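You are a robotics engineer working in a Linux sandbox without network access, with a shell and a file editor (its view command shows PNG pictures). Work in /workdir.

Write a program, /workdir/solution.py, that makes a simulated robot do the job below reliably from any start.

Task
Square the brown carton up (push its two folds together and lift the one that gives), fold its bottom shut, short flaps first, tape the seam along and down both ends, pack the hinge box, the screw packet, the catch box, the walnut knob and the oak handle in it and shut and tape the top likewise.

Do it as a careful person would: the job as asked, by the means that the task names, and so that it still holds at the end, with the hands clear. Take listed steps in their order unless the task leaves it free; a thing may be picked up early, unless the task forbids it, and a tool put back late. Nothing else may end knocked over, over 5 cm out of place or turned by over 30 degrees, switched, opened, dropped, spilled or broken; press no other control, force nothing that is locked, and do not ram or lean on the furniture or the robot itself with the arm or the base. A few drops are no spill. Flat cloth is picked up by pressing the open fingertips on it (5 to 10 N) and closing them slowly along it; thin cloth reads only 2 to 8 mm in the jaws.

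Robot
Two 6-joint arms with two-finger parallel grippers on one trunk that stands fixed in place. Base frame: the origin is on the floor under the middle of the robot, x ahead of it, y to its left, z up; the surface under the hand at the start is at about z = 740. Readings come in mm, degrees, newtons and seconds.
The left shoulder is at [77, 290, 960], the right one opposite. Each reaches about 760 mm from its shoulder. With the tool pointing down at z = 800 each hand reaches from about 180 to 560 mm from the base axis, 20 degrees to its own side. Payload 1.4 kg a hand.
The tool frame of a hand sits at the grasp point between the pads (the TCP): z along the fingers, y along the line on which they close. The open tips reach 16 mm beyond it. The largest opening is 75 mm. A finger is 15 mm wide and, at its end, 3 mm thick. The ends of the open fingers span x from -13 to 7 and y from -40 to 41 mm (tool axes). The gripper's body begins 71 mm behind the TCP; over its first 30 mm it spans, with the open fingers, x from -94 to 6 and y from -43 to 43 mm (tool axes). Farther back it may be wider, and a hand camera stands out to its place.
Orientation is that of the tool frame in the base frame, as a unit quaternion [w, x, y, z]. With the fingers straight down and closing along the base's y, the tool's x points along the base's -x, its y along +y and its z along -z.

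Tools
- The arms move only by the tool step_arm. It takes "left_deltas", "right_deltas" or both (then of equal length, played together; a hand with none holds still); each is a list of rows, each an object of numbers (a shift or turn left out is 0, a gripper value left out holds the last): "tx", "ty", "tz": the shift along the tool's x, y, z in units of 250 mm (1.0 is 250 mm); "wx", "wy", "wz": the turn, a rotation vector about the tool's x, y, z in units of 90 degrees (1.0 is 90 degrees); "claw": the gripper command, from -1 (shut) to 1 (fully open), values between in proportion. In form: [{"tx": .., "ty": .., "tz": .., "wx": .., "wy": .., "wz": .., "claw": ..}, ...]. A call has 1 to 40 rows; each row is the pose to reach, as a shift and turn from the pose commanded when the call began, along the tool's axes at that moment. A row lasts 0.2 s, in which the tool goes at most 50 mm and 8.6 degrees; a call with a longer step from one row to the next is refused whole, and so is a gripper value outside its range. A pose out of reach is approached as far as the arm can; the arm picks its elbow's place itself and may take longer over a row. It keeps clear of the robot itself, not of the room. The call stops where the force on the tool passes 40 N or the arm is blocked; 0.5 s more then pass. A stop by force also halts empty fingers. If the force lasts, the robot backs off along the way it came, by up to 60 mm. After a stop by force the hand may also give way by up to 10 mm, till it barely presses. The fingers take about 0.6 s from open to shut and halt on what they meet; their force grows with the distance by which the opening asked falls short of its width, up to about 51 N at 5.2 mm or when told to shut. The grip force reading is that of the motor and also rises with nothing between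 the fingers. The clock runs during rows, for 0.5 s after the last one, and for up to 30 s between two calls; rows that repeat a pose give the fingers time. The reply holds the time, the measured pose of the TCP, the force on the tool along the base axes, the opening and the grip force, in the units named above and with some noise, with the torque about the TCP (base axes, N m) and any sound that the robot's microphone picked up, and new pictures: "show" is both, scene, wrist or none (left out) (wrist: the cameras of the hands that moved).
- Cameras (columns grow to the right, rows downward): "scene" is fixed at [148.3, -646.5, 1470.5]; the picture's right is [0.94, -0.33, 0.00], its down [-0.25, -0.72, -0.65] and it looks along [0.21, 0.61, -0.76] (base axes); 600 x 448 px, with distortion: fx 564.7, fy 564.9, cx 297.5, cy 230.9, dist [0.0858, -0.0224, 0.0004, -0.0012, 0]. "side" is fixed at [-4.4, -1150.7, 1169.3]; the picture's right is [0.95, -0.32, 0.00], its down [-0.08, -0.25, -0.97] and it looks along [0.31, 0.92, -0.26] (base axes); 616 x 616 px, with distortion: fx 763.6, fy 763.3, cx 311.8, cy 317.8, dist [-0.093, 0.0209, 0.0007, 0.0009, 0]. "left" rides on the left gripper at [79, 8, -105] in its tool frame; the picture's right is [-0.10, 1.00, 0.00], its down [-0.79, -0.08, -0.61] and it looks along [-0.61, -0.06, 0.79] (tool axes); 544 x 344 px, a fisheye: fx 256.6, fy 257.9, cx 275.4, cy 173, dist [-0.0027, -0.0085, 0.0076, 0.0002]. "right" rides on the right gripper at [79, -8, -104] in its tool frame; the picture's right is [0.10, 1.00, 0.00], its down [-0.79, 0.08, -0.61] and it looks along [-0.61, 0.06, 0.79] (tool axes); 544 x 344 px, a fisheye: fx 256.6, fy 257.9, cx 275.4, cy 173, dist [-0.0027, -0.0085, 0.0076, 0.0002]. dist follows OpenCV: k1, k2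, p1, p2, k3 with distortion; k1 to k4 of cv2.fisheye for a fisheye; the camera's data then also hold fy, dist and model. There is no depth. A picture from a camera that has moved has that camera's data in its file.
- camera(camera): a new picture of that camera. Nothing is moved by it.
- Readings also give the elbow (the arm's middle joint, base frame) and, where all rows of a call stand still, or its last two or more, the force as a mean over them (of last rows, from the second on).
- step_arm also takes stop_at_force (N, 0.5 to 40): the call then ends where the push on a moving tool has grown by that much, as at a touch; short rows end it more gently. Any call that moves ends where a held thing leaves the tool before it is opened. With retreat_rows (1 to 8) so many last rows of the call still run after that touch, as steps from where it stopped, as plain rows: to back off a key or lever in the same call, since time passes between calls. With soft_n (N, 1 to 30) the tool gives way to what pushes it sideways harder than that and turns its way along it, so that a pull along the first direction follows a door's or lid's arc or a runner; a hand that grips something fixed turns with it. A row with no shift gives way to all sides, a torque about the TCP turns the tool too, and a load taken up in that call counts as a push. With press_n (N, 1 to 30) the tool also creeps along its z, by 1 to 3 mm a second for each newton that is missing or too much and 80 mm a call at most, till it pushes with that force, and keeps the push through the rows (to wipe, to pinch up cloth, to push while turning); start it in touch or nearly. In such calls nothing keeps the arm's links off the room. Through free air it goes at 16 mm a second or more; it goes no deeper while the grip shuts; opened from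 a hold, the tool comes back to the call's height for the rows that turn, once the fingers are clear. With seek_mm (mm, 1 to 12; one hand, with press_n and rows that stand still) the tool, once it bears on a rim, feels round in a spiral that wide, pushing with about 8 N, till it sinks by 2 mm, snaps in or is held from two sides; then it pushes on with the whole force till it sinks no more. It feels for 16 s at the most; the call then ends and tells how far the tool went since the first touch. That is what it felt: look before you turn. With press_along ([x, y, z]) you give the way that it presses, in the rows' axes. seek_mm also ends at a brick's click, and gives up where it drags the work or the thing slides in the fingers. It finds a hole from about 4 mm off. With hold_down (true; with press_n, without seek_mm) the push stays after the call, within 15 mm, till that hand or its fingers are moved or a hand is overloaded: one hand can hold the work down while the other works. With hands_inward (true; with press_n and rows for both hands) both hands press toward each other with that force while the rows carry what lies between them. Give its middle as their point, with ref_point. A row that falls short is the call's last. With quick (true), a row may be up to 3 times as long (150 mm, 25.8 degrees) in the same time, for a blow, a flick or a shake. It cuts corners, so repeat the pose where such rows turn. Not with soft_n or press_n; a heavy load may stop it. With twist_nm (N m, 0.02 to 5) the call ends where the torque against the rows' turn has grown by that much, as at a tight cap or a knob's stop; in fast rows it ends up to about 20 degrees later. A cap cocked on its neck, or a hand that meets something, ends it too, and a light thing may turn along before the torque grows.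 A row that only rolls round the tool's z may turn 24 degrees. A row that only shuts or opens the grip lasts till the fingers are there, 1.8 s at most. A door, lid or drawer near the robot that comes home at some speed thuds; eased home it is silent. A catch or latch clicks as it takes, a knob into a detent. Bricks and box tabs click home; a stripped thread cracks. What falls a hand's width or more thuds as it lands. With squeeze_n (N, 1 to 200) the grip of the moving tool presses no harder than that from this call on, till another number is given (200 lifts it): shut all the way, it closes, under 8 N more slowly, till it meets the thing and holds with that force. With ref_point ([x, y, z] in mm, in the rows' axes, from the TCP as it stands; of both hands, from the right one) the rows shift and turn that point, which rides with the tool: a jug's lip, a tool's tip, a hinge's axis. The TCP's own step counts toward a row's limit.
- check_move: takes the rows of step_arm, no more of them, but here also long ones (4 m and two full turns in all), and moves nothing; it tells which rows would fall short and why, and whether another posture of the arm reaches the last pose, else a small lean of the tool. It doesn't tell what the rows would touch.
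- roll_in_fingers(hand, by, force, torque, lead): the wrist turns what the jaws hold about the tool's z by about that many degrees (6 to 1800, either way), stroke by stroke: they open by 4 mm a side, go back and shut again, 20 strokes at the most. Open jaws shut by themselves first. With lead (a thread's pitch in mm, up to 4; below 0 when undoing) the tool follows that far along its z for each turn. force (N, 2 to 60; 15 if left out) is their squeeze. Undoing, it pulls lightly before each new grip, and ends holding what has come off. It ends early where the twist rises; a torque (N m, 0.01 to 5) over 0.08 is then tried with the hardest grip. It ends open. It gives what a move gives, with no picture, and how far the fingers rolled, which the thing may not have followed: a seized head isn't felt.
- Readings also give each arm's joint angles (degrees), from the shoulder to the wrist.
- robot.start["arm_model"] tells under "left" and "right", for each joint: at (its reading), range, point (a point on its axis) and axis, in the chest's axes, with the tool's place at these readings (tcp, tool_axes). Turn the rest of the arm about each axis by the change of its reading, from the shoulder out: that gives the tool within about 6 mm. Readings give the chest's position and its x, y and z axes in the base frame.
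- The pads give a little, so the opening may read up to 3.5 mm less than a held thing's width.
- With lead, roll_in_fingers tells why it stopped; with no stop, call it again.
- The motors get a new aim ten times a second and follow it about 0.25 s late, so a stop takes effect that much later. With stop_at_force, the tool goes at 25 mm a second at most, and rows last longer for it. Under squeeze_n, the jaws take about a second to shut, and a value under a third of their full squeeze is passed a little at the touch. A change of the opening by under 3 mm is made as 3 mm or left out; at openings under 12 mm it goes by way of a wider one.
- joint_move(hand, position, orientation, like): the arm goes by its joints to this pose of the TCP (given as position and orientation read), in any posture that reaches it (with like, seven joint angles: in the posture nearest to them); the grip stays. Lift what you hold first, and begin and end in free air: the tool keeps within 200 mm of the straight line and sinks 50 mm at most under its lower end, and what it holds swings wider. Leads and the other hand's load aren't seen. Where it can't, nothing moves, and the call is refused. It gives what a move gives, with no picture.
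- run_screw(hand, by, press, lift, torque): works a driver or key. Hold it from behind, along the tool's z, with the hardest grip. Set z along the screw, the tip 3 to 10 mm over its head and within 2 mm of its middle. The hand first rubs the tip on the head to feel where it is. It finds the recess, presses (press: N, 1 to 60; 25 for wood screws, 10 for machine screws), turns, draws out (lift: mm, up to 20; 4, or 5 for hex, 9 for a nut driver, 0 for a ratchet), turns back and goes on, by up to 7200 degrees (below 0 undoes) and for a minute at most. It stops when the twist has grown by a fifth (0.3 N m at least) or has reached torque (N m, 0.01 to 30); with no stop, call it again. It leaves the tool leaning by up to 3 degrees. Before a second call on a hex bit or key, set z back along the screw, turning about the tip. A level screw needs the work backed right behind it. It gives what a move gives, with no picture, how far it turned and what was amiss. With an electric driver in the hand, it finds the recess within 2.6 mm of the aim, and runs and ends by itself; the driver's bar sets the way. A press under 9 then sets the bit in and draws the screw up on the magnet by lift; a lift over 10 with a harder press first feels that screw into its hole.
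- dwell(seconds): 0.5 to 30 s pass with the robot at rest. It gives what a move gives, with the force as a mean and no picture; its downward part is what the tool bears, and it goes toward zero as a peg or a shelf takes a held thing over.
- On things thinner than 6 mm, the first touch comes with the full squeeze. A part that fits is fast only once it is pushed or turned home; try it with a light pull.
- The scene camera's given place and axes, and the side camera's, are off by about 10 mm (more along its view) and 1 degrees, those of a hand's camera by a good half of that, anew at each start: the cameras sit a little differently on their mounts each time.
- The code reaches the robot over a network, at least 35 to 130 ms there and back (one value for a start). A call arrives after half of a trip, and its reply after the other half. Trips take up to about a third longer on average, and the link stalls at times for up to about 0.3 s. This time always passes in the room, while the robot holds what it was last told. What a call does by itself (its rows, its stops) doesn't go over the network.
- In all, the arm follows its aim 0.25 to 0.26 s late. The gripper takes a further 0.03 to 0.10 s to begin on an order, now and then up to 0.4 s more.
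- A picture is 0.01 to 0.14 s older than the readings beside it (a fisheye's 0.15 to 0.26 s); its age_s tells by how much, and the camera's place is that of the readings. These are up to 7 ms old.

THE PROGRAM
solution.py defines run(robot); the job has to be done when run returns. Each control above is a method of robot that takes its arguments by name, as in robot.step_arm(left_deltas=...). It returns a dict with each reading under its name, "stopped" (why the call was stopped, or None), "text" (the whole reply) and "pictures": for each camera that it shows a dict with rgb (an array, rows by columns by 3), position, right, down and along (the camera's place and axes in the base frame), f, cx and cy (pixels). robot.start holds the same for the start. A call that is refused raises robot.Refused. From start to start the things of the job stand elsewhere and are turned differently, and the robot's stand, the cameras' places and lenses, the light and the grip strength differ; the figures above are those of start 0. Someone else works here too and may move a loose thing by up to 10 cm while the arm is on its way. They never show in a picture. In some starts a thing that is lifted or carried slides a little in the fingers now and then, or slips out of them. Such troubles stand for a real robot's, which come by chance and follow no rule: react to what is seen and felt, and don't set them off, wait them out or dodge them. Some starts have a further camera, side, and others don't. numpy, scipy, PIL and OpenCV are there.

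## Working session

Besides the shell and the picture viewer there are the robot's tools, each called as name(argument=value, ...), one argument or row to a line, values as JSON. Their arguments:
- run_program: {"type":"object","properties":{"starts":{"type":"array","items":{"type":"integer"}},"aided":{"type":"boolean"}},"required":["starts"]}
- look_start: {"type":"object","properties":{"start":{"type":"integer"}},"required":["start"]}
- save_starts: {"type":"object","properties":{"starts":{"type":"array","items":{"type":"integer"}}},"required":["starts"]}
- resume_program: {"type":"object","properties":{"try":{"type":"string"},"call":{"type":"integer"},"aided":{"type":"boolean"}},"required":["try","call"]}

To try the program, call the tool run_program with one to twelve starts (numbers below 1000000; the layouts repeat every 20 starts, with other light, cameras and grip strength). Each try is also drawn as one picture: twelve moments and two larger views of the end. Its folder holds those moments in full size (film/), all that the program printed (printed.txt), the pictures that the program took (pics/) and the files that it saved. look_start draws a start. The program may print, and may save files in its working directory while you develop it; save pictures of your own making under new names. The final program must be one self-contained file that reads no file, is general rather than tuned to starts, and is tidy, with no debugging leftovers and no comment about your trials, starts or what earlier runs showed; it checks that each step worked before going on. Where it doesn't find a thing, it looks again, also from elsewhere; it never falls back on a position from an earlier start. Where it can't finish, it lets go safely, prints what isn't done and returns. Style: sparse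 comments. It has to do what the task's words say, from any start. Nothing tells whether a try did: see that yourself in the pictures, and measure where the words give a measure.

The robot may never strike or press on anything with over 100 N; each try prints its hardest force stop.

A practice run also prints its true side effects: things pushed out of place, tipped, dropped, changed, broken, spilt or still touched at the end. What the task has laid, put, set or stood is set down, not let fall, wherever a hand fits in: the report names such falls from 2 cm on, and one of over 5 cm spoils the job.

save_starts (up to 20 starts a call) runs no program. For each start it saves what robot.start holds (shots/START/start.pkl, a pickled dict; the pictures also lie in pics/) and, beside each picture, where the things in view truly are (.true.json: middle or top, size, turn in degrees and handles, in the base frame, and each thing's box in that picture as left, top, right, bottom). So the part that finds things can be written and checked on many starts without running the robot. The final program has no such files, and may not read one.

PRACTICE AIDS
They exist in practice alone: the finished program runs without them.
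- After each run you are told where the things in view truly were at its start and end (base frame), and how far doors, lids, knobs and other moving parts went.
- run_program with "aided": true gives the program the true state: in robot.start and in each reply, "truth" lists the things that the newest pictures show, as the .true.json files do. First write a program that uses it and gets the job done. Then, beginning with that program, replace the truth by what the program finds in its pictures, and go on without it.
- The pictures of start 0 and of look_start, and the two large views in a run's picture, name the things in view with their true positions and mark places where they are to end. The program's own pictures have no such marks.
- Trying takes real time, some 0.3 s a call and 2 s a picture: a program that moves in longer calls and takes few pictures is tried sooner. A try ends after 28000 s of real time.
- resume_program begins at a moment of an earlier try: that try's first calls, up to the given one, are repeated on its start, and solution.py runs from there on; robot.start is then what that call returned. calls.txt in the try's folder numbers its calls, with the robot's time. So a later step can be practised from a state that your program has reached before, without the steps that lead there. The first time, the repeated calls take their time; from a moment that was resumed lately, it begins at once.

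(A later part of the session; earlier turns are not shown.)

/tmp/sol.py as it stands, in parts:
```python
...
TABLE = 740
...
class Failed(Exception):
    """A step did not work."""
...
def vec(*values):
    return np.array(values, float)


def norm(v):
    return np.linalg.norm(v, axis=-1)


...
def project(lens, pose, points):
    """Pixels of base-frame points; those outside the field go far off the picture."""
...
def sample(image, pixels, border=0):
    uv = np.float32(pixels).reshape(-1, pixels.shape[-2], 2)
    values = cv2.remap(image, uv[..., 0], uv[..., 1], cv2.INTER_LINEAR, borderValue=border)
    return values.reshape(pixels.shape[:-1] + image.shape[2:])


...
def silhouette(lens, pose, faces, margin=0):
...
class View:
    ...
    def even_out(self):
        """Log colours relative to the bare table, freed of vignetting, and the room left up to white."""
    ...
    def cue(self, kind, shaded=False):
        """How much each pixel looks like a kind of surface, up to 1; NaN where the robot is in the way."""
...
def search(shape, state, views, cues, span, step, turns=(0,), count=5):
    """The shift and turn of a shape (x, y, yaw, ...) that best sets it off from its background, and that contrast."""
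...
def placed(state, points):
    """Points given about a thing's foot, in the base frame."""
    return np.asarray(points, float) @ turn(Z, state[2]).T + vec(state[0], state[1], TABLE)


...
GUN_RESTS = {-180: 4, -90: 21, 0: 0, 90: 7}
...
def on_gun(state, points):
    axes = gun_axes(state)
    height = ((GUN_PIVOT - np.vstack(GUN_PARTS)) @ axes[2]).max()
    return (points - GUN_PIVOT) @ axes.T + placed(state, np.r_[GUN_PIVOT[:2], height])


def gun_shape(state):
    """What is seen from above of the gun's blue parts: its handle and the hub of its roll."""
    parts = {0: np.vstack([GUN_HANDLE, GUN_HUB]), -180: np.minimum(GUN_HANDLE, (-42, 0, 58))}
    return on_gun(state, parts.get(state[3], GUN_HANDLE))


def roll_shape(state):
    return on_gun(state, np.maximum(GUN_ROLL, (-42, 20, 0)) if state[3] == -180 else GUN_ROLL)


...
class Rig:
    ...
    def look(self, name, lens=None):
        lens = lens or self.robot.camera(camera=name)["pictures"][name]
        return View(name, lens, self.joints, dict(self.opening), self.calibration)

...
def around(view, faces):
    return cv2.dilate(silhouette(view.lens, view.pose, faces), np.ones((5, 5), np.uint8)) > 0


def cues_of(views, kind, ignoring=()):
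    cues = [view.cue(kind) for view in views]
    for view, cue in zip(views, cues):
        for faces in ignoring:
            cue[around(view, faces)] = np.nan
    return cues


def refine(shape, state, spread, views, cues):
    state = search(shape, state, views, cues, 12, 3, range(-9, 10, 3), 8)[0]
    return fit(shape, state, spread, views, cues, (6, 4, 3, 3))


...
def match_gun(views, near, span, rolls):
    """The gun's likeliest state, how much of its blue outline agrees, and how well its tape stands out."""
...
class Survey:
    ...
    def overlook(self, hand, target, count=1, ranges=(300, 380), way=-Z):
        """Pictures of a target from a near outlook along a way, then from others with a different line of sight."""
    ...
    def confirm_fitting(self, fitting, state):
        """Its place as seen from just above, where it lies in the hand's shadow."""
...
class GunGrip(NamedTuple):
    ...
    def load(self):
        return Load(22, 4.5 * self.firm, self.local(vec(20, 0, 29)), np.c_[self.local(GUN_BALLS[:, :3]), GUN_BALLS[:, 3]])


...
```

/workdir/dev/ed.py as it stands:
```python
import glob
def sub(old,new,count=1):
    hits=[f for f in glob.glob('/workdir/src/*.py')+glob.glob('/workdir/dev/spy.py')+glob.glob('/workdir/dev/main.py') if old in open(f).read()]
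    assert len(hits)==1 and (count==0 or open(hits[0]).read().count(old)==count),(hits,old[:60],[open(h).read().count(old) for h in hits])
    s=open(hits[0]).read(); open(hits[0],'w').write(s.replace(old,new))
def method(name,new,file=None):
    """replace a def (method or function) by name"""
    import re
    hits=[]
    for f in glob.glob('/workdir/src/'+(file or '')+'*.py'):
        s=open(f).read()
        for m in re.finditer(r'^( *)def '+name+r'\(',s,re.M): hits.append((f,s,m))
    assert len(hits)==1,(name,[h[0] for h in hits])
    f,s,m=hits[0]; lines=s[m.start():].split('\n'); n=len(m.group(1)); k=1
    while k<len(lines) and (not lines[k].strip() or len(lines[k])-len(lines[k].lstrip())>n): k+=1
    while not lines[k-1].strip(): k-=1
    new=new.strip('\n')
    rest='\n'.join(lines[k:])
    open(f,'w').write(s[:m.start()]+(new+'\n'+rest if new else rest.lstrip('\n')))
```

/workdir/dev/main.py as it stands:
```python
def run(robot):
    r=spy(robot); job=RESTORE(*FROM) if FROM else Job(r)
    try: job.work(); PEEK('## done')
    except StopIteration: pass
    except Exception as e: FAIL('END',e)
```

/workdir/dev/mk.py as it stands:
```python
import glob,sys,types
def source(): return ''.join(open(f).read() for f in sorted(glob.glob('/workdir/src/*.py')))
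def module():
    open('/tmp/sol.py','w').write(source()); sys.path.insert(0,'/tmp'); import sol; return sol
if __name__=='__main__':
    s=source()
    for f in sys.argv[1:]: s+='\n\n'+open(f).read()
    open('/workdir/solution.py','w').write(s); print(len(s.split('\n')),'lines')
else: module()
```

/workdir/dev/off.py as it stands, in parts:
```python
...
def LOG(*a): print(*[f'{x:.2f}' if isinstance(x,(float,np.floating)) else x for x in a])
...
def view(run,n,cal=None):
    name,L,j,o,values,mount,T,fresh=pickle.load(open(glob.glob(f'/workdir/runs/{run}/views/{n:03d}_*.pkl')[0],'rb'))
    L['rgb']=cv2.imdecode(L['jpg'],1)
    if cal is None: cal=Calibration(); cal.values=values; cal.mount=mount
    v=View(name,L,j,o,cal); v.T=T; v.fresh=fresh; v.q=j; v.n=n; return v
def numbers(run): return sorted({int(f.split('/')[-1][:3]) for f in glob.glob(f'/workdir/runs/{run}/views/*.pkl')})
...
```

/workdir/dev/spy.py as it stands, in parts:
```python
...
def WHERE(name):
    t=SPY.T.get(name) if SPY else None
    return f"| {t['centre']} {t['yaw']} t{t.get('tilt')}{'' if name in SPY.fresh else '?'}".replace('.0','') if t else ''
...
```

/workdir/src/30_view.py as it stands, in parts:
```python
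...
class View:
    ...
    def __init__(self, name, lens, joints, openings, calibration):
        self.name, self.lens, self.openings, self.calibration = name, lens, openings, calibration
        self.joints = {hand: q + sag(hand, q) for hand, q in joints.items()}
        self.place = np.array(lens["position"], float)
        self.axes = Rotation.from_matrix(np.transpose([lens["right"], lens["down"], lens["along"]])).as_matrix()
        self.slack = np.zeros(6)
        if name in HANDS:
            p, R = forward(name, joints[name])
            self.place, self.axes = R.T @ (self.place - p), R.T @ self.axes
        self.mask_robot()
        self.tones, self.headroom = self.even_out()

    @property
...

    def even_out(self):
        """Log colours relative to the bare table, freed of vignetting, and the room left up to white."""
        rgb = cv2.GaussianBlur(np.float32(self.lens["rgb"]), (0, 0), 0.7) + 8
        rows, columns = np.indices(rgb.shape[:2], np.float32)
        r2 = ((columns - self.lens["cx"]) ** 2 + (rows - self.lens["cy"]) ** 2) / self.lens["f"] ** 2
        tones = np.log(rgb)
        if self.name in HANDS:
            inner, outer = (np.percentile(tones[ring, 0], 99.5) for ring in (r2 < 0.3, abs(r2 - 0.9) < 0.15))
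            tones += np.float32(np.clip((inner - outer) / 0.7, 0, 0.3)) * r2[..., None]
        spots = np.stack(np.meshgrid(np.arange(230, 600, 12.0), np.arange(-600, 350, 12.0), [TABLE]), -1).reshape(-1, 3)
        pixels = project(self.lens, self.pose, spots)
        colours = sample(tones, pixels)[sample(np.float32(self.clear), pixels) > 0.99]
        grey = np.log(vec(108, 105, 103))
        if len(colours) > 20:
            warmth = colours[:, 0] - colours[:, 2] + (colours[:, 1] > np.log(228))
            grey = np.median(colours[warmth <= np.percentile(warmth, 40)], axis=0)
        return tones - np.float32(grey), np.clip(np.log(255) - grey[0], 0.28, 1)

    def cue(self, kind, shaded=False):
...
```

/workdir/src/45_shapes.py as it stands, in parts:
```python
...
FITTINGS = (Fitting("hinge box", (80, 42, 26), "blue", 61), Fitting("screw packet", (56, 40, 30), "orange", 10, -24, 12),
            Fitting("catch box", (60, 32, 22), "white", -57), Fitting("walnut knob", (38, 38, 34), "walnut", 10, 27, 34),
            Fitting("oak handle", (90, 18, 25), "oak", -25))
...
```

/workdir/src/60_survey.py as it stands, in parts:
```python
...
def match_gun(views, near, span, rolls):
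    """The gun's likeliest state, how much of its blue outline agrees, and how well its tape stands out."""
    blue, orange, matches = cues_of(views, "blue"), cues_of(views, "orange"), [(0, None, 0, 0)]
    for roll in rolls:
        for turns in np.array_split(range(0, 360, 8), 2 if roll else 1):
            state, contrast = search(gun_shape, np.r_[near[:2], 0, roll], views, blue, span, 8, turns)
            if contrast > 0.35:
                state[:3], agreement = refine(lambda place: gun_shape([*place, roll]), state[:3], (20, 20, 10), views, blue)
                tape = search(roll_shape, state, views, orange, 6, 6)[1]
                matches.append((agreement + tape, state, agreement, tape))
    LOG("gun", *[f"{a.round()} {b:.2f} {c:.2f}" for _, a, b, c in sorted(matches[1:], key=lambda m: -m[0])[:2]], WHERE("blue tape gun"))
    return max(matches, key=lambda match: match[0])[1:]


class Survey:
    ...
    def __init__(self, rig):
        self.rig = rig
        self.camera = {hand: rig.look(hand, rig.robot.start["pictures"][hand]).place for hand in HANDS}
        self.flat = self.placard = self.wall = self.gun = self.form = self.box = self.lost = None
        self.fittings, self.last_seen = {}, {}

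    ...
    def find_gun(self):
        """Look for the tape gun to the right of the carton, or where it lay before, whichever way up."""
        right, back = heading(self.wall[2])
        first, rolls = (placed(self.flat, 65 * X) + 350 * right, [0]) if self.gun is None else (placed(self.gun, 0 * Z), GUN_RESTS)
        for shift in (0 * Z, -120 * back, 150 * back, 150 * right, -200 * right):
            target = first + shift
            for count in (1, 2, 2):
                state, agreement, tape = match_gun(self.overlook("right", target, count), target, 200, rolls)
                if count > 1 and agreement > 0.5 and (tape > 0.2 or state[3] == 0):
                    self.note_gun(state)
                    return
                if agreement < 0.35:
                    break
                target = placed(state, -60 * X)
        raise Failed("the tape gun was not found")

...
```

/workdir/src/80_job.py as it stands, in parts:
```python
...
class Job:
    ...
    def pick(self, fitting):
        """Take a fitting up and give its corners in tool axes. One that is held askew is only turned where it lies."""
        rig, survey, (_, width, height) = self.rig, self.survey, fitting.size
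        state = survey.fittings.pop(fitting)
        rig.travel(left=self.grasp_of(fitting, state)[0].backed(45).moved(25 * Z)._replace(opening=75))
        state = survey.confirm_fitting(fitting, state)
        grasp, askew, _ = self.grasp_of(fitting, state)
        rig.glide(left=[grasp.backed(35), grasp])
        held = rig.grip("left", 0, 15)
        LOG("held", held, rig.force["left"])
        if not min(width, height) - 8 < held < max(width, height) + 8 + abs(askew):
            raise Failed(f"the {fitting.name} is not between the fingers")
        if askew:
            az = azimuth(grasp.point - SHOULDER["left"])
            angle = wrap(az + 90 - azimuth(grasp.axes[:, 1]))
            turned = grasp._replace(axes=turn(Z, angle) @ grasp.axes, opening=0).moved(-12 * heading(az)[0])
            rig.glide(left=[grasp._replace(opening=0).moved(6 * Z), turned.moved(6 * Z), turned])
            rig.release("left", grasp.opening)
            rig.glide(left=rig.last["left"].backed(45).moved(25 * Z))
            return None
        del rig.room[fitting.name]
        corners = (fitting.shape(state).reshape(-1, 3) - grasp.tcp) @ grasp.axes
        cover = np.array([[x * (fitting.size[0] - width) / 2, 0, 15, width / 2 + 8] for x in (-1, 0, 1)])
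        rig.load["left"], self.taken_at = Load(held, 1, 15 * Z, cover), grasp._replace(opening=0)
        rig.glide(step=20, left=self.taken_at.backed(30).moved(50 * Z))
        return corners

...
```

View /workdir/v/m.png

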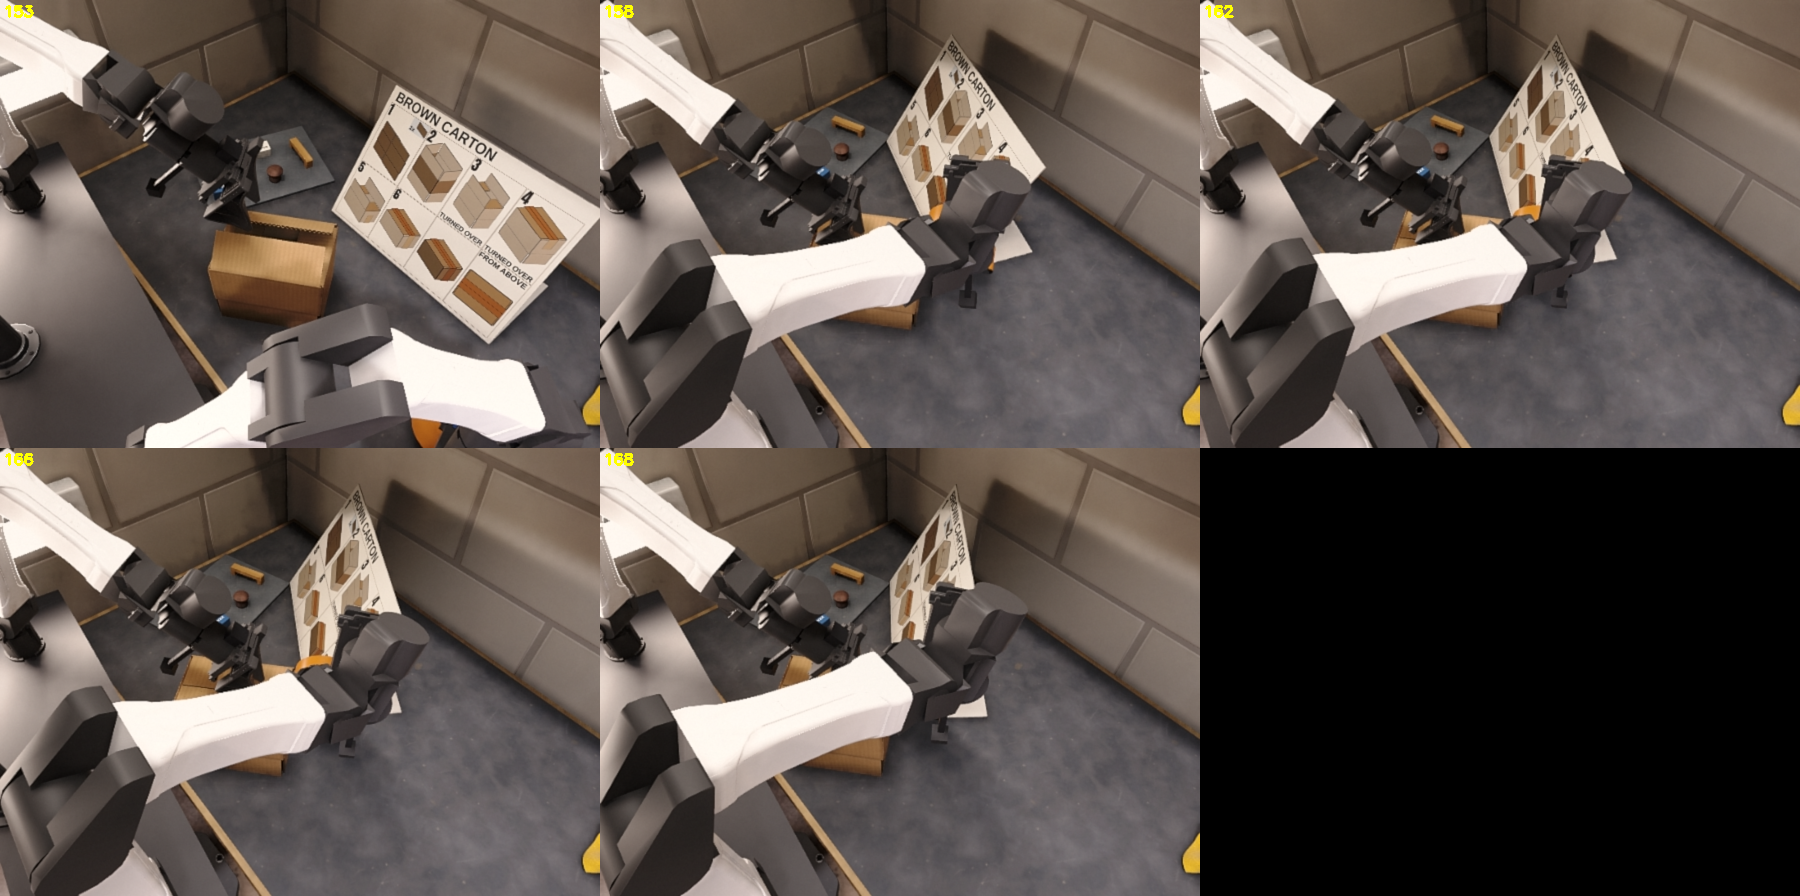

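```bash
cd /workdir && sed -n '/^GUN_/,/^GUN_RESTS/p' src/45_shapes.py | head -12; cat > /tmp/e.py <<'E'
from ed import *
sub('''        self.tones, self.headroom = self.even_out()
''','''        self.even_out()
''')
sub('''    def even_out(self):
        """Log colours relative to the bare table, freed of vignetting, and the room left up to white."""''',
'''    def even_out(self, low=(230, -600), high=(600, 350)):
        """Log colours relative to a stretch of the table, freed of vignetting, and the room left up to white."""''')
sub('''        spots = np.stack(np.meshgrid(np.arange(230, 600, 12.0), np.arange(-600, 350, 12.0), [TABLE]), -1).reshape(-1, 3)
''','''        spots = np.stack(np.meshgrid(*map(np.arange, low, high, (12.0, 12.0)), [TABLE]), -1).reshape(-1, 3)
''')
sub('''        return tones - np.float32(grey), np.clip(np.log(255) - grey[0], 0.28, 1)
''','''        self.tones, self.headroom = tones - np.float32(grey), np.clip(np.log(255) - grey[0], 0.28, 1)
''')
E
dev/py /tmp/e.py; cat > /tmp/a.py <<'E'
from off import *
import glob
rows=[]
for f in sorted(glob.glob('/workdir/runs/0[5-8]*/log.txt')):
    run=f.split('/')[-2]
    have=set(numbers(run)); name=None
    for l in open(f):
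        m=re.match(r'\d+ ## pack the (.*) \d+$',l)
        if m: name=m[1]
        m=re.match(r'(\d+) close \[(.*?)\] (\S+) (\S+) \| \[(\d+), (-?\d+), \d+\] (-?\d+)',l)
        if m and int(m[1]) in have and name:
            st=vec(*map(float,m[2].split())); F=[x for x in FITTINGS if x.name==name][0]
            v=view(run,int(m[1])); out=[]
            for mode in (0,1):
                if mode: v.even_out(st[:2]-130,st[:2]+130)
                cues=[cv2.morphologyEx(v.cue(F.cue, shaded=True), cv2.MORPH_CLOSE, np.ones((5, 5)))]
                s,c=search(F.shape,st,[v],cues,12,3,range(-12,13,4)); s,a=refine(F.shape,s,(10,10,10,2),[v],cues)
                out+=[c,a,norm(s[:2]-(float(m[5]),float(m[6])))]
            rows.append((run,int(m[1]),name,*out))
pickle.dump(rows,open('/tmp/close.pkl','wb'))
for F in FITTINGS:
    R=[r for r in rows if r[2]==F.name]; A=np.array([r[3:] for r in R]); print(F.name,len(R),np.median(A,0)*100)
    for r in R:
        if min(r[3],r[4]-.1,r[6],r[7]-.1)<(.45 if F.cue=='walnut' else .62): print('  ',r[0],r[1],*[f'{x:.2f}' for x in r[3:]])
E
dev/py /tmp/a.py
```

```text
GUN_PARTS = GUN_HANDLE, GUN_ROLL, GUN_NOSE = (block(-152, -29, -28, -6, 13, 45), drum(30, 12, 51, 4, 56),
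                                              block(110, 154, -62, 0, 0, 58))
GUN_HUB = drum(30, 12, 35, 54, 55)[12:]
GUN_PIVOT = vec(-60, -17, 29)
GUN_RESTS = {-180: 4, -90: 21, 0: 0, 90: 7}
hinge box 46 [ 96.1 100.  479.9  98.6 100.  430.6]
   088_start61 235 0.27 0.43 8.63 0.31 0.47 7.63
   088_start62 267 0.41 0.39 26.20 0.42 0.39 25.69
   088_start62 288 0.98 1.00 4.77 0.56 0.97 6.86
   088_start70 255 0.19 0.40 11.36 0.96 1.00 3.44
   088_start70 275 0.31 0.81 10.24 0.96 1.00 3.72
   088_start70 295 0.34 0.96 9.80 0.96 1.00 4.16
   088_start70 315 0.39 0.91 9.32 0.99 1.00 3.94
   088_start70 335 0.10 0.23 4.59 1.00 1.00 3.76
   088_start70 355 0.35 0.96 9.83 0.96 1.00 3.74
   088_start70 375 0.35 0.95 9.59 0.97 1.00 3.34
screw packet 36 [ 99.1 100.  480.3  95.4 100.  481. ]
   073_start29 292 0.48 0.55 16.40 0.50 0.55 15.75
   075_start17 435 0.58 0.54 12.66 0.56 0.55 12.63
   075_start39 256 0.69 0.64 16.88 0.68 0.66 16.05
catch box 32 [100.  100.  322.6  99.9 100.  313.9]
   075_start15 319 0.43 0.48 14.43 0.39 0.55 11.07
walnut knob 32 [ 82.2  86.5 403.9  75.1  87.  429.9]
   073_start17 281 0.57 0.63 3.10 0.40 0.61 3.07
   075_start17 479 0.57 0.65 3.79 0.43 0.64 3.61
oak handle 40 [ 92.8  98.6 414.1  93.8  98.1 413.9]
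   073_start12 282 0.46 1.00 6.57 0.52 1.00 6.38
   073_start12 303 0.49 1.00 6.62 0.51 0.97 6.67
   075_start18 328 0.57 1.00 5.37 0.59 0.99 5.02
   079_start48 340 0.58 0.76 4.15 0.62 0.84 3.79
```

```bash
cd /workdir && cat > /tmp/e.py <<'E'
from ed import *
method('confirm_fitting','''    def confirm_fitting(self, fitting, expected):
        """Its place as seen from just above, in the hand's shadow, unless a second search has found it where it was."""
        views = [self.rig.look("left")]
        views[0].even_out(expected[:2] - 130, expected[:2] + 130)
        cues = [cv2.morphologyEx(views[0].cue(fitting.cue, shaded=True), cv2.MORPH_CLOSE, np.ones((5, 5)))]
        state, contrast = search(fitting.shape, expected, views, cues, 18, 3, range(-12, 13, 4))
        state, agreement = refine(fitting.shape, state, (10, 10, 10, 2), views, cues)
        LOG("close", state, contrast, agreement, WHERE(fitting.name))
        if contrast < 0.3 or agreement < (0.45 if fitting.cue == "walnut" else 0.7):
            state, before, self.doubted = expected, self.doubted, expected
            if before is None or norm(before[:2] - expected[:2]) > 12:
                raise Failed(f"the {fitting.name} is not under the hand")
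        self.last_seen[fitting.name] = placed(state, 0 * Z)
        return state
''')
sub("self.form = self.box = self.lost = None","self.form = self.box = self.lost = self.doubted = None")
E
dev/py /tmp/e.py; cat > /tmp/g.py <<'E'
from off import *
import glob
cases=[]
for f in sorted(glob.glob('/workdir/runs/0[6-8]*/log.txt')):
    run=f.split('/')[-2]
    have=set(numbers(run)); prev=0
    for l in open(f):
        m=re.match(r'(\d+) gun (\[.*)?\| \[(\d+), (-?\d+), (\d+)\] (-?\d+)( t(\d+))?',l)
        if m:
            n=int(m[1]); ns=[k for k in (n-2,n) if k in have and k>prev and glob.glob(f'/workdir/runs/{run}/views/{k:03d}_right.pkl')]
            if ns and int(m[5])<800 and '?' not in l: cases.append((run,ns,vec(*map(float,(m[3],m[4],m[6]))),int(m[8] or 0),int(m[5])))
        m=re.match(r'(\d+) ',l)
        if m: prev=int(m[1])
seen=set(); C=[]
for c in cases:
    k=(c[0][4:],tuple(c[1]))
    if k not in seen: seen.add(k); C.append(c)
pickle.dump(C,open('/tmp/guncases.pkl','wb')); print(len(C),sum(c[3]>5 for c in C))
E
dev/py /tmp/g.py; cat > /tmp/a.py <<'E'
from off import *
C=pickle.load(open('/tmp/guncases.pkl','rb'))
def share(state,views,orange):
    values=np.concatenate([cue[silhouette(v.lens,v.pose,roll_shape(state))>around(v,gun_shape(state))] for v,cue in zip(views,orange)])
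    return np.nansum(values)/(np.isfinite(values).sum()+100), np.isfinite(values).sum()
A=[]
for run,ns,T,t,z in C:
    if t>5 or z>771: continue
    views=[view(run,n) for n in ns]
    blue,orange=cues_of(views,'blue'),cues_of(views,'orange')
    out=[]
    for flip in (0,1):
        s=np.r_[T,0]
        if flip: s=np.r_[placed(s,vec(-181,-34,0))[:2],s[2]+180,0]
        s[:3],a=refine(lambda p: gun_shape([*p,0]),s[:3],(20,20,10),views,blue)
        out+=[a,*share(s,views,orange)]
    A.append(out)
    if out[1]<.5 or out[4]>.25 or out[0]<.6: print(run,ns,*[f'{x:.2f}' for x in out])
print(np.percentile(A,[0,5,50,95,100],axis=0)*[100,100,1,100,100,1])
E
dev/py /tmp/a.py
```

```text
302 57
066_start1 [95] 0.79 0.49 4338.00 0.78 0.04 1921.00
067_start1 [135] 0.81 0.38 4511.00 0.88 0.00 1626.00
067_start1 [320] 0.80 0.38 4542.00 0.91 0.00 1669.00
068_start4 [40] 0.85 0.68 2430.00 0.47 0.56 2626.00
070_start0 [41] 0.56 0.34 3115.00 0.66 0.31 1342.00
070_start0 [152] 0.82 0.25 3532.00 0.66 0.09 2359.00
070_start0 [154] 0.76 0.32 4073.00 0.80 0.00 2103.00
070_start0 [206] 0.77 0.33 4188.00 0.85 0.00 1863.00
070_start0 [259] 0.80 0.35 3995.00 0.81 0.00 1972.00
070_start2 [145] 0.82 0.46 4463.00 0.85 0.00 1554.00
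070_start2 [200] 0.74 0.43 4904.00 0.85 0.00 1146.00
071_start26 [44] 0.94 0.61 2379.00 1.00 0.33 427.00
071_start26 [167] 0.80 0.08 4672.00 0.79 0.00 1341.00
071_start28 [43] 0.61 0.37 2708.00 0.75 0.00 1652.00
071_start28 [156] 0.67 0.16 4330.00 0.88 0.00 1849.00
071_start28 [383] 0.78 0.29 4088.00 0.97 0.00 2132.00
071_start28 [428] 0.75 0.28 4488.00 0.94 0.00 1616.00
071_start28 [460] 0.77 0.27 4253.00 0.86 0.00 2051.00
071_start28 [492] 0.80 0.27 3800.00 0.87 0.00 2446.00
071_start28 [524] 0.80 0.18 2779.00 0.68 0.00 2805.00
071_start29 [43] 0.73 0.77 1906.00 0.64 0.31 1760.00
071_start33 [198] 0.78 0.34 4563.00 0.96 0.00 1480.00
071_start34 [43] 0.79 0.66 2491.00 0.57 0.61 1958.00
071_start34 [164] 0.73 0.46 4507.00 0.86 0.12 1903.00
071_start34 [407] 0.63 0.35 4518.00 0.79 0.13 1839.00
071_start39 [161] 0.70 0.47 4685.00 0.83 0.00 1249.00
071_start4 [43] 0.55 0.54 2524.00 0.45 0.73 2572.00
071_start4 [193] 0.79 0.17 3700.00 0.77 0.12 2203.00
071_start4 [195] 0.81 0.19 4189.00 0.91 0.10 1889.00
071_start4 [424] 0.80 0.17 4391.00 1.00 0.08 1605.00
073_start12 [154] 0.84 0.45 4509.00 0.88 0.00 1779.00
073_start12 [404] 0.83 0.45 4500.00 0.87 0.00 1787.00
073_start15 [45, 47] 0.80 0.76 6841.00 0.55 0.67 6393.00
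073_start15 [165] 0.74 0.40 4915.00 0.87 0.00 1214.00
073_start16 [45, 47] 0.92 0.85 6911.00 0.66 0.43 3280.00
073_start16 [174] 0.80 0.38 4149.00 0.84 0.28 1781.00
073_start17 [44] 0.92 0.30 2164.00 0.55 0.45 2244.00
073_start17 [46, 48] 0.92 0.94 7233.00 0.46 0.38 7091.00
073_start17 [166] 0.78 0.25 4406.00 0.88 0.16 1590.00
073_start18 [44] 0.98 0.96 2705.00 0.95 0.33 1026.00
073_start18 [46, 48] 0.92 0.96 6599.00 0.62 0.43 5656.00
073_start18 [181] 0.84 0.36 4357.00 0.94 0.00 1721.00
073_start25 [167] 0.64 0.41 4833.00 0.89 0.00 1380.00
073_start25 [234] 0.63 0.49 3894.00 0.77 0.00 1991.00
073_start25 [236] 0.64 0.39 4611.00 0.74 0.00 1608.00
073_start25 [293] 0.72 0.39 4964.00 0.91 0.00 1227.00
073_start25 [498] 0.70 0.46 4609.00 0.78 0.00 1637.00
075_start11 [171] 0.77 0.44 4495.00 0.86 0.00 1621.00
075_start11 [420] 0.80 0.48 4219.00 0.84 0.00 1915.00
075_start15 [167] 0.75 0.41 4878.00 0.80 0.00 1281.00
075_start15 [417] 0.68 0.40 4816.00 0.82 0.02 1218.00
075_start16 [175] 0.84 0.47 4122.00 0.83 0.29 1919.00
075_start16 [235] 0.85 0.47 4034.00 0.83 0.28 2014.00
075_start16 [488] 0.82 0.40 4069.00 0.90 0.24 2139.00
075_start17 [170] 0.85 0.15 4422.00 0.93 0.16 1550.00
075_start17 [270] 0.84 0.18 3949.00 0.87 0.13 1765.00
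075_start17 [272] 0.74 0.15 4235.00 0.94 0.15 1818.00
075_start17 [344] 0.77 0.12 4136.00 0.87 0.19 1727.00
075_start18 [169] 0.81 0.38 4352.00 0.87 0.00 1632.00
075_start25 [175] 0.69 0.38 4749.00 0.89 0.00 1500.00
075_start26 [46, 48] 0.88 0.70 6626.00 0.50 0.32 5512.00
075_start26 [178] 0.76 0.06 5018.00 0.82 0.00 1083.00
075_start26 [411] 0.83 0.07 4882.00 0.85 0.00 1215.00
075_start39 [45, 47] 0.88 0.96 4522.00 0.53 0.27 8348.00
075_start39 [172] 0.64 0.42 5185.00 0.78 0.00 1089.00
075_start39 [401] 0.70 0.46 4782.00 0.82 0.00 1223.00
076_start25 [388] 0.66 0.41 4593.00 0.78 0.00 1575.00
079_start40 [44] 0.65 0.09 3369.00 0.75 0.13 1090.00
079_start40 [46, 48] 0.83 0.64 6912.00 0.61 0.29 4806.00
079_start40 [174] 0.66 0.08 4732.00 0.78 0.08 984.00
079_start40 [408] 0.75 0.15 4363.00 0.83 0.19 1391.00
079_start45 [169] 0.78 0.43 4491.00 0.80 0.00 1515.00
079_start45 [448] 0.79 0.43 4408.00 0.88 0.00 1660.00
079_start48 [47, 49] 0.95 0.89 1696.00 0.54 0.28 7103.00
079_start48 [163] 0.82 0.39 4025.00 0.90 0.00 2138.00
079_start48 [410] 0.80 0.40 4228.00 0.91 0.00 1959.00
079_start49 [196] 0.75 0.39 4733.00 0.84 0.00 1202.00
079_start49 [423] 0.81 0.42 4457.00 0.88 0.00 1698.00
079_start53 [247] 0.77 0.44 4525.00 0.84 0.00 1550.00
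079_start53 [506] 0.82 0.44 4333.00 0.78 0.00 1856.00
079_start54 [43] 0.84 0.42 1762.00 0.62 0.23 1534.00
079_start54 [45, 47] 0.91 0.85 5909.00 0.51 0.62 5227.00
079_start54 [168] 0.61 0.23 4834.00 0.82 0.13 1246.00
079_start54 [404] 0.74 0.20 4143.00 0.80 0.17 1803.00
079_start57 [43] 0.83 0.97 3094.00 0.94 0.39 115.00
079_start57 [45, 47] 0.88 0.98 6448.00 0.77 0.68 2087.00
079_start57 [168] 0.64 0.38 4548.00 0.96 0.39 1625.00
079_start58 [44] 0.97 0.97 2884.00 0.95 0.37 1189.00
079_start58 [46, 48] 0.93 0.98 6902.00 0.58 0.39 5932.00
079_start58 [245] 0.82 0.43 4426.00 0.83 0.00 1773.00
079_start58 [475] 0.87 0.40 4256.00 0.88 0.00 1967.00
087_start57 [343] 0.90 0.91 3476.00 0.49 0.30 3333.00
088_start61 [145] 0.78 0.40 4239.00 0.85 0.00 1876.00
088_start61 [392] 0.77 0.40 4399.00 0.91 0.00 1794.00
088_start62 [174] 0.76 0.31 4480.00 0.77 0.00 1655.00
088_start62 [440] 0.77 0.31 4158.00 0.73 0.00 2188.00
088_start62 [501] 0.68 0.35 3741.00 0.64 0.00 2265.00
088_start62 [503] 0.79 0.30 4277.00 0.69 0.00 1906.00
088_start63 [44] 0.82 0.60 2578.00 0.68 0.30 894.00
088_start63 [46, 48] 0.92 0.96 7778.00 0.56 0.55 6296.00
088_start63 [193] 0.82 0.42 4586.00 0.90 0.36 1666.00
088_start63 [443] 0.84 0.47 4480.00 0.87 0.40 1745.00
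088_start64 [43] 0.67 0.05 2441.00 0.50 0.13 2440.00
088_start64 [45] 1.00 0.00 0.00 0.34 0.43 3271.00
088_start64 [47] 0.71 0.39 2246.00 0.92 0.15 861.00
088_start64 [170] 0.76 0.03 3868.00 0.72 0.20 2152.00
088_start64 [426] 0.81 0.02 4048.00 0.78 0.22 2027.00
088_start70 [45, 47] 0.96 0.95 2496.00 0.58 0.31 7487.00
088_start72 [45] 1.00 0.00 0.00 0.46 0.29 3715.00
088_start72 [47, 49] 0.94 0.94 3476.00 0.59 0.26 7095.00
088_start72 [146] 0.92 0.49 1658.00 0.62 0.18 4661.00
088_start73 [467] 0.76 0.49 2333.00 0.74 0.00 0.00
088_start73 [482] 0.72 0.48 2348.00 0.76 0.00 18.00
088_start78 [44] 0.93 0.96 2677.00 0.87 0.88 1174.00
088_start78 [46, 48] 0.94 0.96 6497.00 0.58 0.32 5442.00
088_start78 [168] 0.76 0.39 4585.00 0.93 0.00 1537.00
088_start78 [422] 0.83 0.41 4451.00 0.98 0.00 1700.00
[[  54.6    0.     0.     0.     0.     0. ]
 [  64.5   14.9 1783.4   46.8    0.     0. ]
 [  83.8   69.4 4491.    84.9    0.  1613. ]
 [  96.8   96.6 6889.8   97.5   39.5 5498.6]
 [ 100.    98.5 8247.   100.    87.7 8348. ]]
```

```bash
cd /workdir && cat > /tmp/e.py <<'E'
from ed import *
sub("for turns in np.array_split(range(0, 360, 8), 2 if roll else 1):","for turns in np.array_split(range(0, 360, 8), 2 if roll else 3):")
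E
dev/py /tmp/e.py; cat > /tmp/a.py <<'E'
from off import *
sol.LOG=lambda *a:None
C=pickle.load(open('/tmp/guncases.pkl','rb')); A=[]
for run,ns,T,t,z in C:
    if t>5 or z>771 or len(ns)<2: continue
    views=[view(run,n) for n in ns]
    s,a,tp=match_gun(views,placed(np.r_[T,0],-90*X),200,[0])
    A.append((a,tp))
    if s is None or norm(s[:2]-T[:2])>15 or a<.75 or tp<.3: print(run,ns,s,T,f'{a:.2f} {tp:.2f}')
print(len(A),np.percentile(A,[0,5,50],axis=0)*100)
E
dev/py /tmp/a.py
```

```text
073_start15 [45, 47] [ 412.9 -534.2  344.3    0. ] [ 415. -527.  -14.] 0.80 0.21
073_start25 [584, 586] [ 552.1 -702.1  357.6    0. ] [ 566. -719.   37.] 0.87 0.81
073_start25 [588, 590] [ 563.7 -721.4   37.3    0. ] [ 566. -719.   37.] 0.73 0.58
079_start48 [47, 49] [ 440.4 -554.    19.1    0. ] [ 443. -552.   20.] 0.96 0.30
088_start61 [45, 47] [ 449.3 -523.1  270.4    0. ] [ 438. -567.   22.] 1.00 0.58
088_start70 [45, 47] [ 449.3 -599.7    0.     0. ] [ 459. -599.    1.] 0.95 0.21
088_start73 [448, 450] [ 562.8 -626.3  201.9    0. ] [ 523. -674.   31.] 0.88 0.73
35 [[73.2 20.8]
 [77.3 27. ]
 [88.5 56.5]]
```

```bash
cd /workdir && cat > /tmp/e.py <<'E'
from ed import *
sub('''    """The gun's likeliest state, how much of its blue outline agrees, and how well its tape stands out."""
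    blue, orange, matches = cues_of(views, "blue"), cues_of(views, "orange"), [(0, None, 0, 0)]''',
'''    """The gun's likeliest state, how much of its blue outline agrees, and whether enough is seen to be sure."""
    blue, orange, matches = cues_of(views, "blue"), cues_of(views, "orange"), [(0, None, 0, False)]''')
sub('''                matches.append((agreement + tape, state, agreement, tape))
    LOG("gun", *[f"{a.round()} {b:.2f} {c:.2f}" for _, a, b, c in''','''                spine = on_gun(state, np.linspace((-145, -17, 40), (30, 12, 40), 5))
                seen = np.max([sample(np.float32(view.clear), project(view.lens, view.pose, spine)) for view in views], axis=0).mean()
                sure = seen > 0.9 and agreement > 0.5 and (tape > 0.2 or (roll == 0 and agreement > 0.8))
                matches.append(((agreement + tape) * seen, state, agreement, sure))
    LOG("gun", *[f"{a.round()} {b:.2f} {_:.2f} {c}" for _, a, b, c in''')
sub('''                state, agreement, tape = match_gun(self.overlook("right", target, count), target, 200, rolls)
                if count > 1 and agreement > 0.5 and (tape > 0.2 or state[3] == 0):''','''                state, agreement, sure = match_gun(self.overlook("right", target, count), target, 200, rolls)
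                if count > 1 and sure:''')
sub("            for count in (1, 2, 2):\n                state, agreement, sure","            for count in (1, 2, 2, 3):\n                state, agreement, sure")
E
dev/py /tmp/e.py; cat > /tmp/a.py <<'E'
from off import *
sol.LOG=lambda *a:None
C=pickle.load(open('/tmp/guncases.pkl','rb')); A=[]
for run,ns,T,t,z in C:
    if len(ns)<2: continue
    views=[view(run,n) for n in ns]
    s,a,sure=match_gun(views,placed(np.r_[T,0],-90*X if t<5 else 0*X),200,[0] if ns[0]<100 else GUN_RESTS)
    if s is None or norm(s[:2]-T[:2])>15 or not sure: print(run,ns,s,T,t,f'{a:.2f}',sure)
E
dev/py /tmp/a.py
```

```text
Still running in the background as job /tmp/bash_jobs.1000/e6cd10682442 (pid 12078).
```

```bash
cd /workdir && sed -n '/def grasp_of/,$p' src/80_job.py; cat dev/mk.py dev/b.sh
```

```text
    def grasp_of(self, fitting, state):
        """The fingertips' aim, how far the jaws have to be turned off the fitting's sides, and the room to spare."""
        rig, (length, width, height) = self.rig, fitting.size
        az = azimuth(placed(state, 0 * Z) - SHOULDER["left"])
        yaws = (az, az - 40, az + 40) if length == width else (state[2], state[2] + 180)

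        def aim(option):
            yaw, tilt, sway, askew = option
            point = placed(state, (state[3] + max(height - 15, height / 3)) * Z)
            point -= (not askew) * max(0, length / 2 - 35) * heading(yaw)[0]
            return Aim(point, turn(heading(yaw + askew)[0], sway) @ lean(yaw + askew, tilt),
                       min(width + 26 - abs(sway) / 4 + abs(askew), 75))

        def spare(option):
            path = {"left": [aim(option), aim(option).backed(45).moved(25 * Z)]}
            reach = self.spare(path, "board", *(other.name for other in FITTINGS))
            return reach - 50 if reach < 8 else min(reach, self.spare(path, fitting.name, "board") + 5)

        options = sorted(itertools.product(yaws, range(-12, 61, 8), range(-18, 19, 6), range(-28, 29, 14)), key=lambda option:
                         abs(vec(wrap(option[0] - az), option[1] - fitting.tilt, *option[2:])) @ (0.05, 1, 3, 10))
        option, room = choose(options, spare, 8)
        LOG("grasp", fitting.name, vec(*option), room)
        return aim(option), option[3], room

    def find_next(self):
        """A fitting that fell from over the open box and is nowhere round it lies inside."""
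        fitting = self.unpacked[0]
        self.survey.park("right")
        if found := self.survey.find_again(fitting):
            self.unpacked[0] = found
        elif (abs(self.box.local(self.survey.last_seen[fitting.name])[:2]) < (HALF_LENGTH + 30, HALF_WIDTH + 30)).all():
            self.unpacked.pop(0)

    def pick(self, fitting):
        """Take a fitting up and give its corners in tool axes. One that is held askew is only turned where it lies."""
        rig, survey, (_, width, height) = self.rig, self.survey, fitting.size
        state = survey.fittings.pop(fitting)
        rig.travel(left=self.grasp_of(fitting, state)[0].backed(45).moved(25 * Z)._replace(opening=75))
        state = survey.confirm_fitting(fitting, state)
        grasp, askew, _ = self.grasp_of(fitting, state)
        rig.glide(left=[grasp.backed(35), grasp])
        held = rig.grip("left", 0, 15)
        LOG("held", held, rig.force["left"])
        if not min(width, height) - 8 < held < max(width, height) + 8 + abs(askew):
            raise Failed(f"the {fitting.name} is not between the fingers")
        if askew:
            az = azimuth(grasp.point - SHOULDER["left"])
            angle = wrap(az + 90 - azimuth(grasp.axes[:, 1]))
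            turned = grasp._replace(axes=turn(Z, angle) @ grasp.axes, opening=0).moved(-12 * heading(az)[0])
            rig.glide(left=[grasp._replace(opening=0).moved(6 * Z), turned.moved(6 * Z), turned])
            rig.release("left", grasp.opening)
            rig.glide(left=rig.last["left"].backed(45).moved(25 * Z))
            return None
        del rig.room[fitting.name]
        corners = (fitting.shape(state).reshape(-1, 3) - grasp.tcp) @ grasp.axes
        cover = np.array([[x * (fitting.size[0] - width) / 2, 0, 15, width / 2 + 8] for x in (-1, 0, 1)])
        rig.load["left"], self.taken_at = Load(held, 1, 15 * Z, cover), grasp._replace(opening=0)
        rig.glide(step=20, left=self.taken_at.backed(30).moved(50 * Z))
        return corners

    def pack(self):
        """Pack the next fitting that has room round it for the fingers."""
        rig, box, seen = self.rig, self.box, self.survey.fittings
        fitting = choose(filter(seen.__contains__, self.unpacked), lambda it: self.grasp_of(it, seen[it])[2], 4)[0]
        self.unpacked.sort(key=fitting.__ne__)

        def inside(*place):
            aims = {sway: box.inside(*place, sway, fitting.tilt) for sway in range(max(fitting.along // 4, -12), 45)}
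            return aims[max(aims, key=lambda sway: min(rig.ease("left", aims[sway], rig.room["body"]), 20) - sway / 3)]

        self.survey.park("right")
        if (corners := self.pick(fitting)) is None:
            return
        slot = vec(fitting.along, fitting.across, 8 - box.rim)
        place = slot + 20 * Z
        for _ in range(2):
            aim = inside(*place)
            spots = box.local(aim.point + corners @ aim.axes.T)
            place += slot - (spots[:, 0].mean(), slot[1], spots[:, 2].min())
        way = [inside(-15, -13, 112), inside(0.3 * place[0] - 5, 0.5 * place[1] - 6, 45),
               aim.moved(box.at(*place) - aim.point + 40 * Z)]
        self.approach(left=way[0])
        try:
            rig.glide(step=15, left=way[1:])
            for down in (16, 24, 30, 35, 40):
                rig.glide(step=5, left=way[2].moved(-down * Z))
                LOG("lower", down, box.local(rig.where("left", 0 * Z).point) - place, rig.force["left"])
                if rig.force["left"][2] > 6:
                    break
            rig.release("left", rig.opening["left"] + 10)
        except Slipped:
            pass
        finally:
            rig.glide(step=20, left=[aim._replace(opening=rig.asked["left"]) for aim in way[::-1]])
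        self.unpacked.remove(fitting)
        self.taken_at = None
        self.survey.find_box()
        ITEMS(self)

    # ------------------------------------------------------------ the whole job

    def next_step(self):
        """What the things' state, as last seen, calls for: a name and an action."""
        survey = self.survey
        if "board" not in self.rig.room:
            return "look round", self.first_look
        if survey.lost:
            return "find the carton again", self.recover
        if survey.gun[3]:
            return self.turning_step(rolling_poses) or ("right the tape gun", self.right_gun)
        if survey.form is None or survey.form == SLEEVE and survey.box[3] < -22:
            return "square the carton", self.square
        end = "top" if INVERTED in self.taped else "bottom"
        if self.freshly_taped:
            return f"check the {end} tape", self.check_tape
        if survey.form.lying:
            return f"turn the {end} up", self.upend
        if survey.form == INVERTED and end == "top":
            return "tip the carton over", self.tip_over
        if survey.form in self.taped:
            if norm(survey.gun[:2] - self.gun_home[:2]) > 20 or abs(wrap(survey.gun[2] - self.gun_home[2])) > 10:
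                return "put the tape gun back", functools.partial(self.shift_gun, self.gun_home)
            return None
        if self.cramped():
            return f"make room at the {end}", self.move_box
        if end == "top" and self.unpacked:
            fitting = self.unpacked[0]
            if fitting not in survey.fittings:
                return f"find the {fitting.name}", self.find_next
            return f"pack the {fitting.name}", self.pack
        if min(survey.box[5::2]) < 40:
            return f"fold the short {end} flaps", self.fold_short_flaps
        if min(survey.box[4::2]) < 33:
            return f"fold the long {end} flaps", self.fold_long_flaps
        return self.turning_step(taking_poses) or (f"tape the {end}", self.tape)

    def turning_step(self, poses):
        place = self.gun_place(poses)
        return place is not self.survey.gun and ("turn the tape gun", functools.partial(self.shift_gun, place))

    def let_go(self):
        """Put back whatever is held and draw the hands back."""
        rig, taken_at = self.rig, self.taken_at
        if rig.load["right"]:
            self.back_off()
            self.survey.park("left")
            rig.travel(right=self.gun_grip.aim(self.survey.gun, 90))
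            self.lay_gun(self.survey.gun)
        if taken_at and rig.load["left"]:
            rig.travel(left=taken_at.backed(30).moved(50 * Z))
            rig.glide(step=8, left=taken_at)
        if taken_at:
            self.survey.last_seen[self.unpacked[0].name], self.taken_at = placed(rig.where("left").point, 0 * Z), None
        for hand in HANDS:
            if rig.load[hand] or rig.opening[hand] > rig.asked[hand] + 1.5:
                rig.release(hand, min(rig.opening[hand] + 20, 75))
        self.back_off()

    def recover(self):
        self.let_go()
        self.survey.identify()
        if "gun" not in self.rig.room:
            self.survey.find_gun()

    def work(self):
        survey, tries = self.survey, collections.Counter()
        while step := self.next_step():
            name, action = step
            tries[name] += 1
            if tries[name] > (25 if survey.lost else 7):
                raise Failed(f"could not {name}")
            MARK(self, name)
            before = {survey.form: survey.box}
            try:
                action()
            except Failed as failure:
                FAIL(name, failure)
                survey.lost = survey.lost or {**before, survey.form: survey.box}
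        for hand in HANDS:
            survey.park(hand)
import glob,sys,types
def source(): return ''.join(open(f).read() for f in sorted(glob.glob('/workdir/src/*.py')))
def module():
    open('/tmp/sol.py','w').write(source()); sys.path.insert(0,'/tmp'); import sol; return sol
if __name__=='__main__':
    s=source()
    for f in sys.argv[1:]: s+='\n\n'+open(f).read()
    open('/workdir/solution.py','w').write(s); print(len(s.split('\n')),'lines')
else: module()
#!/bin/bash
# b.sh [until] [run call]
cd /workdir
if [ -n "$2" ]; then echo "UNTIL='$1'; FROM=('$2','$3')" > /tmp/cfg.py; grep "^$3 ##" runs/$2/log.txt; else echo "UNTIL='$1'; FROM=None" > /tmp/cfg.py; fi
python3 dev/mk.py dev/spy.py /tmp/cfg.py dev/main.py && python3 -m py_compile solution.py
```

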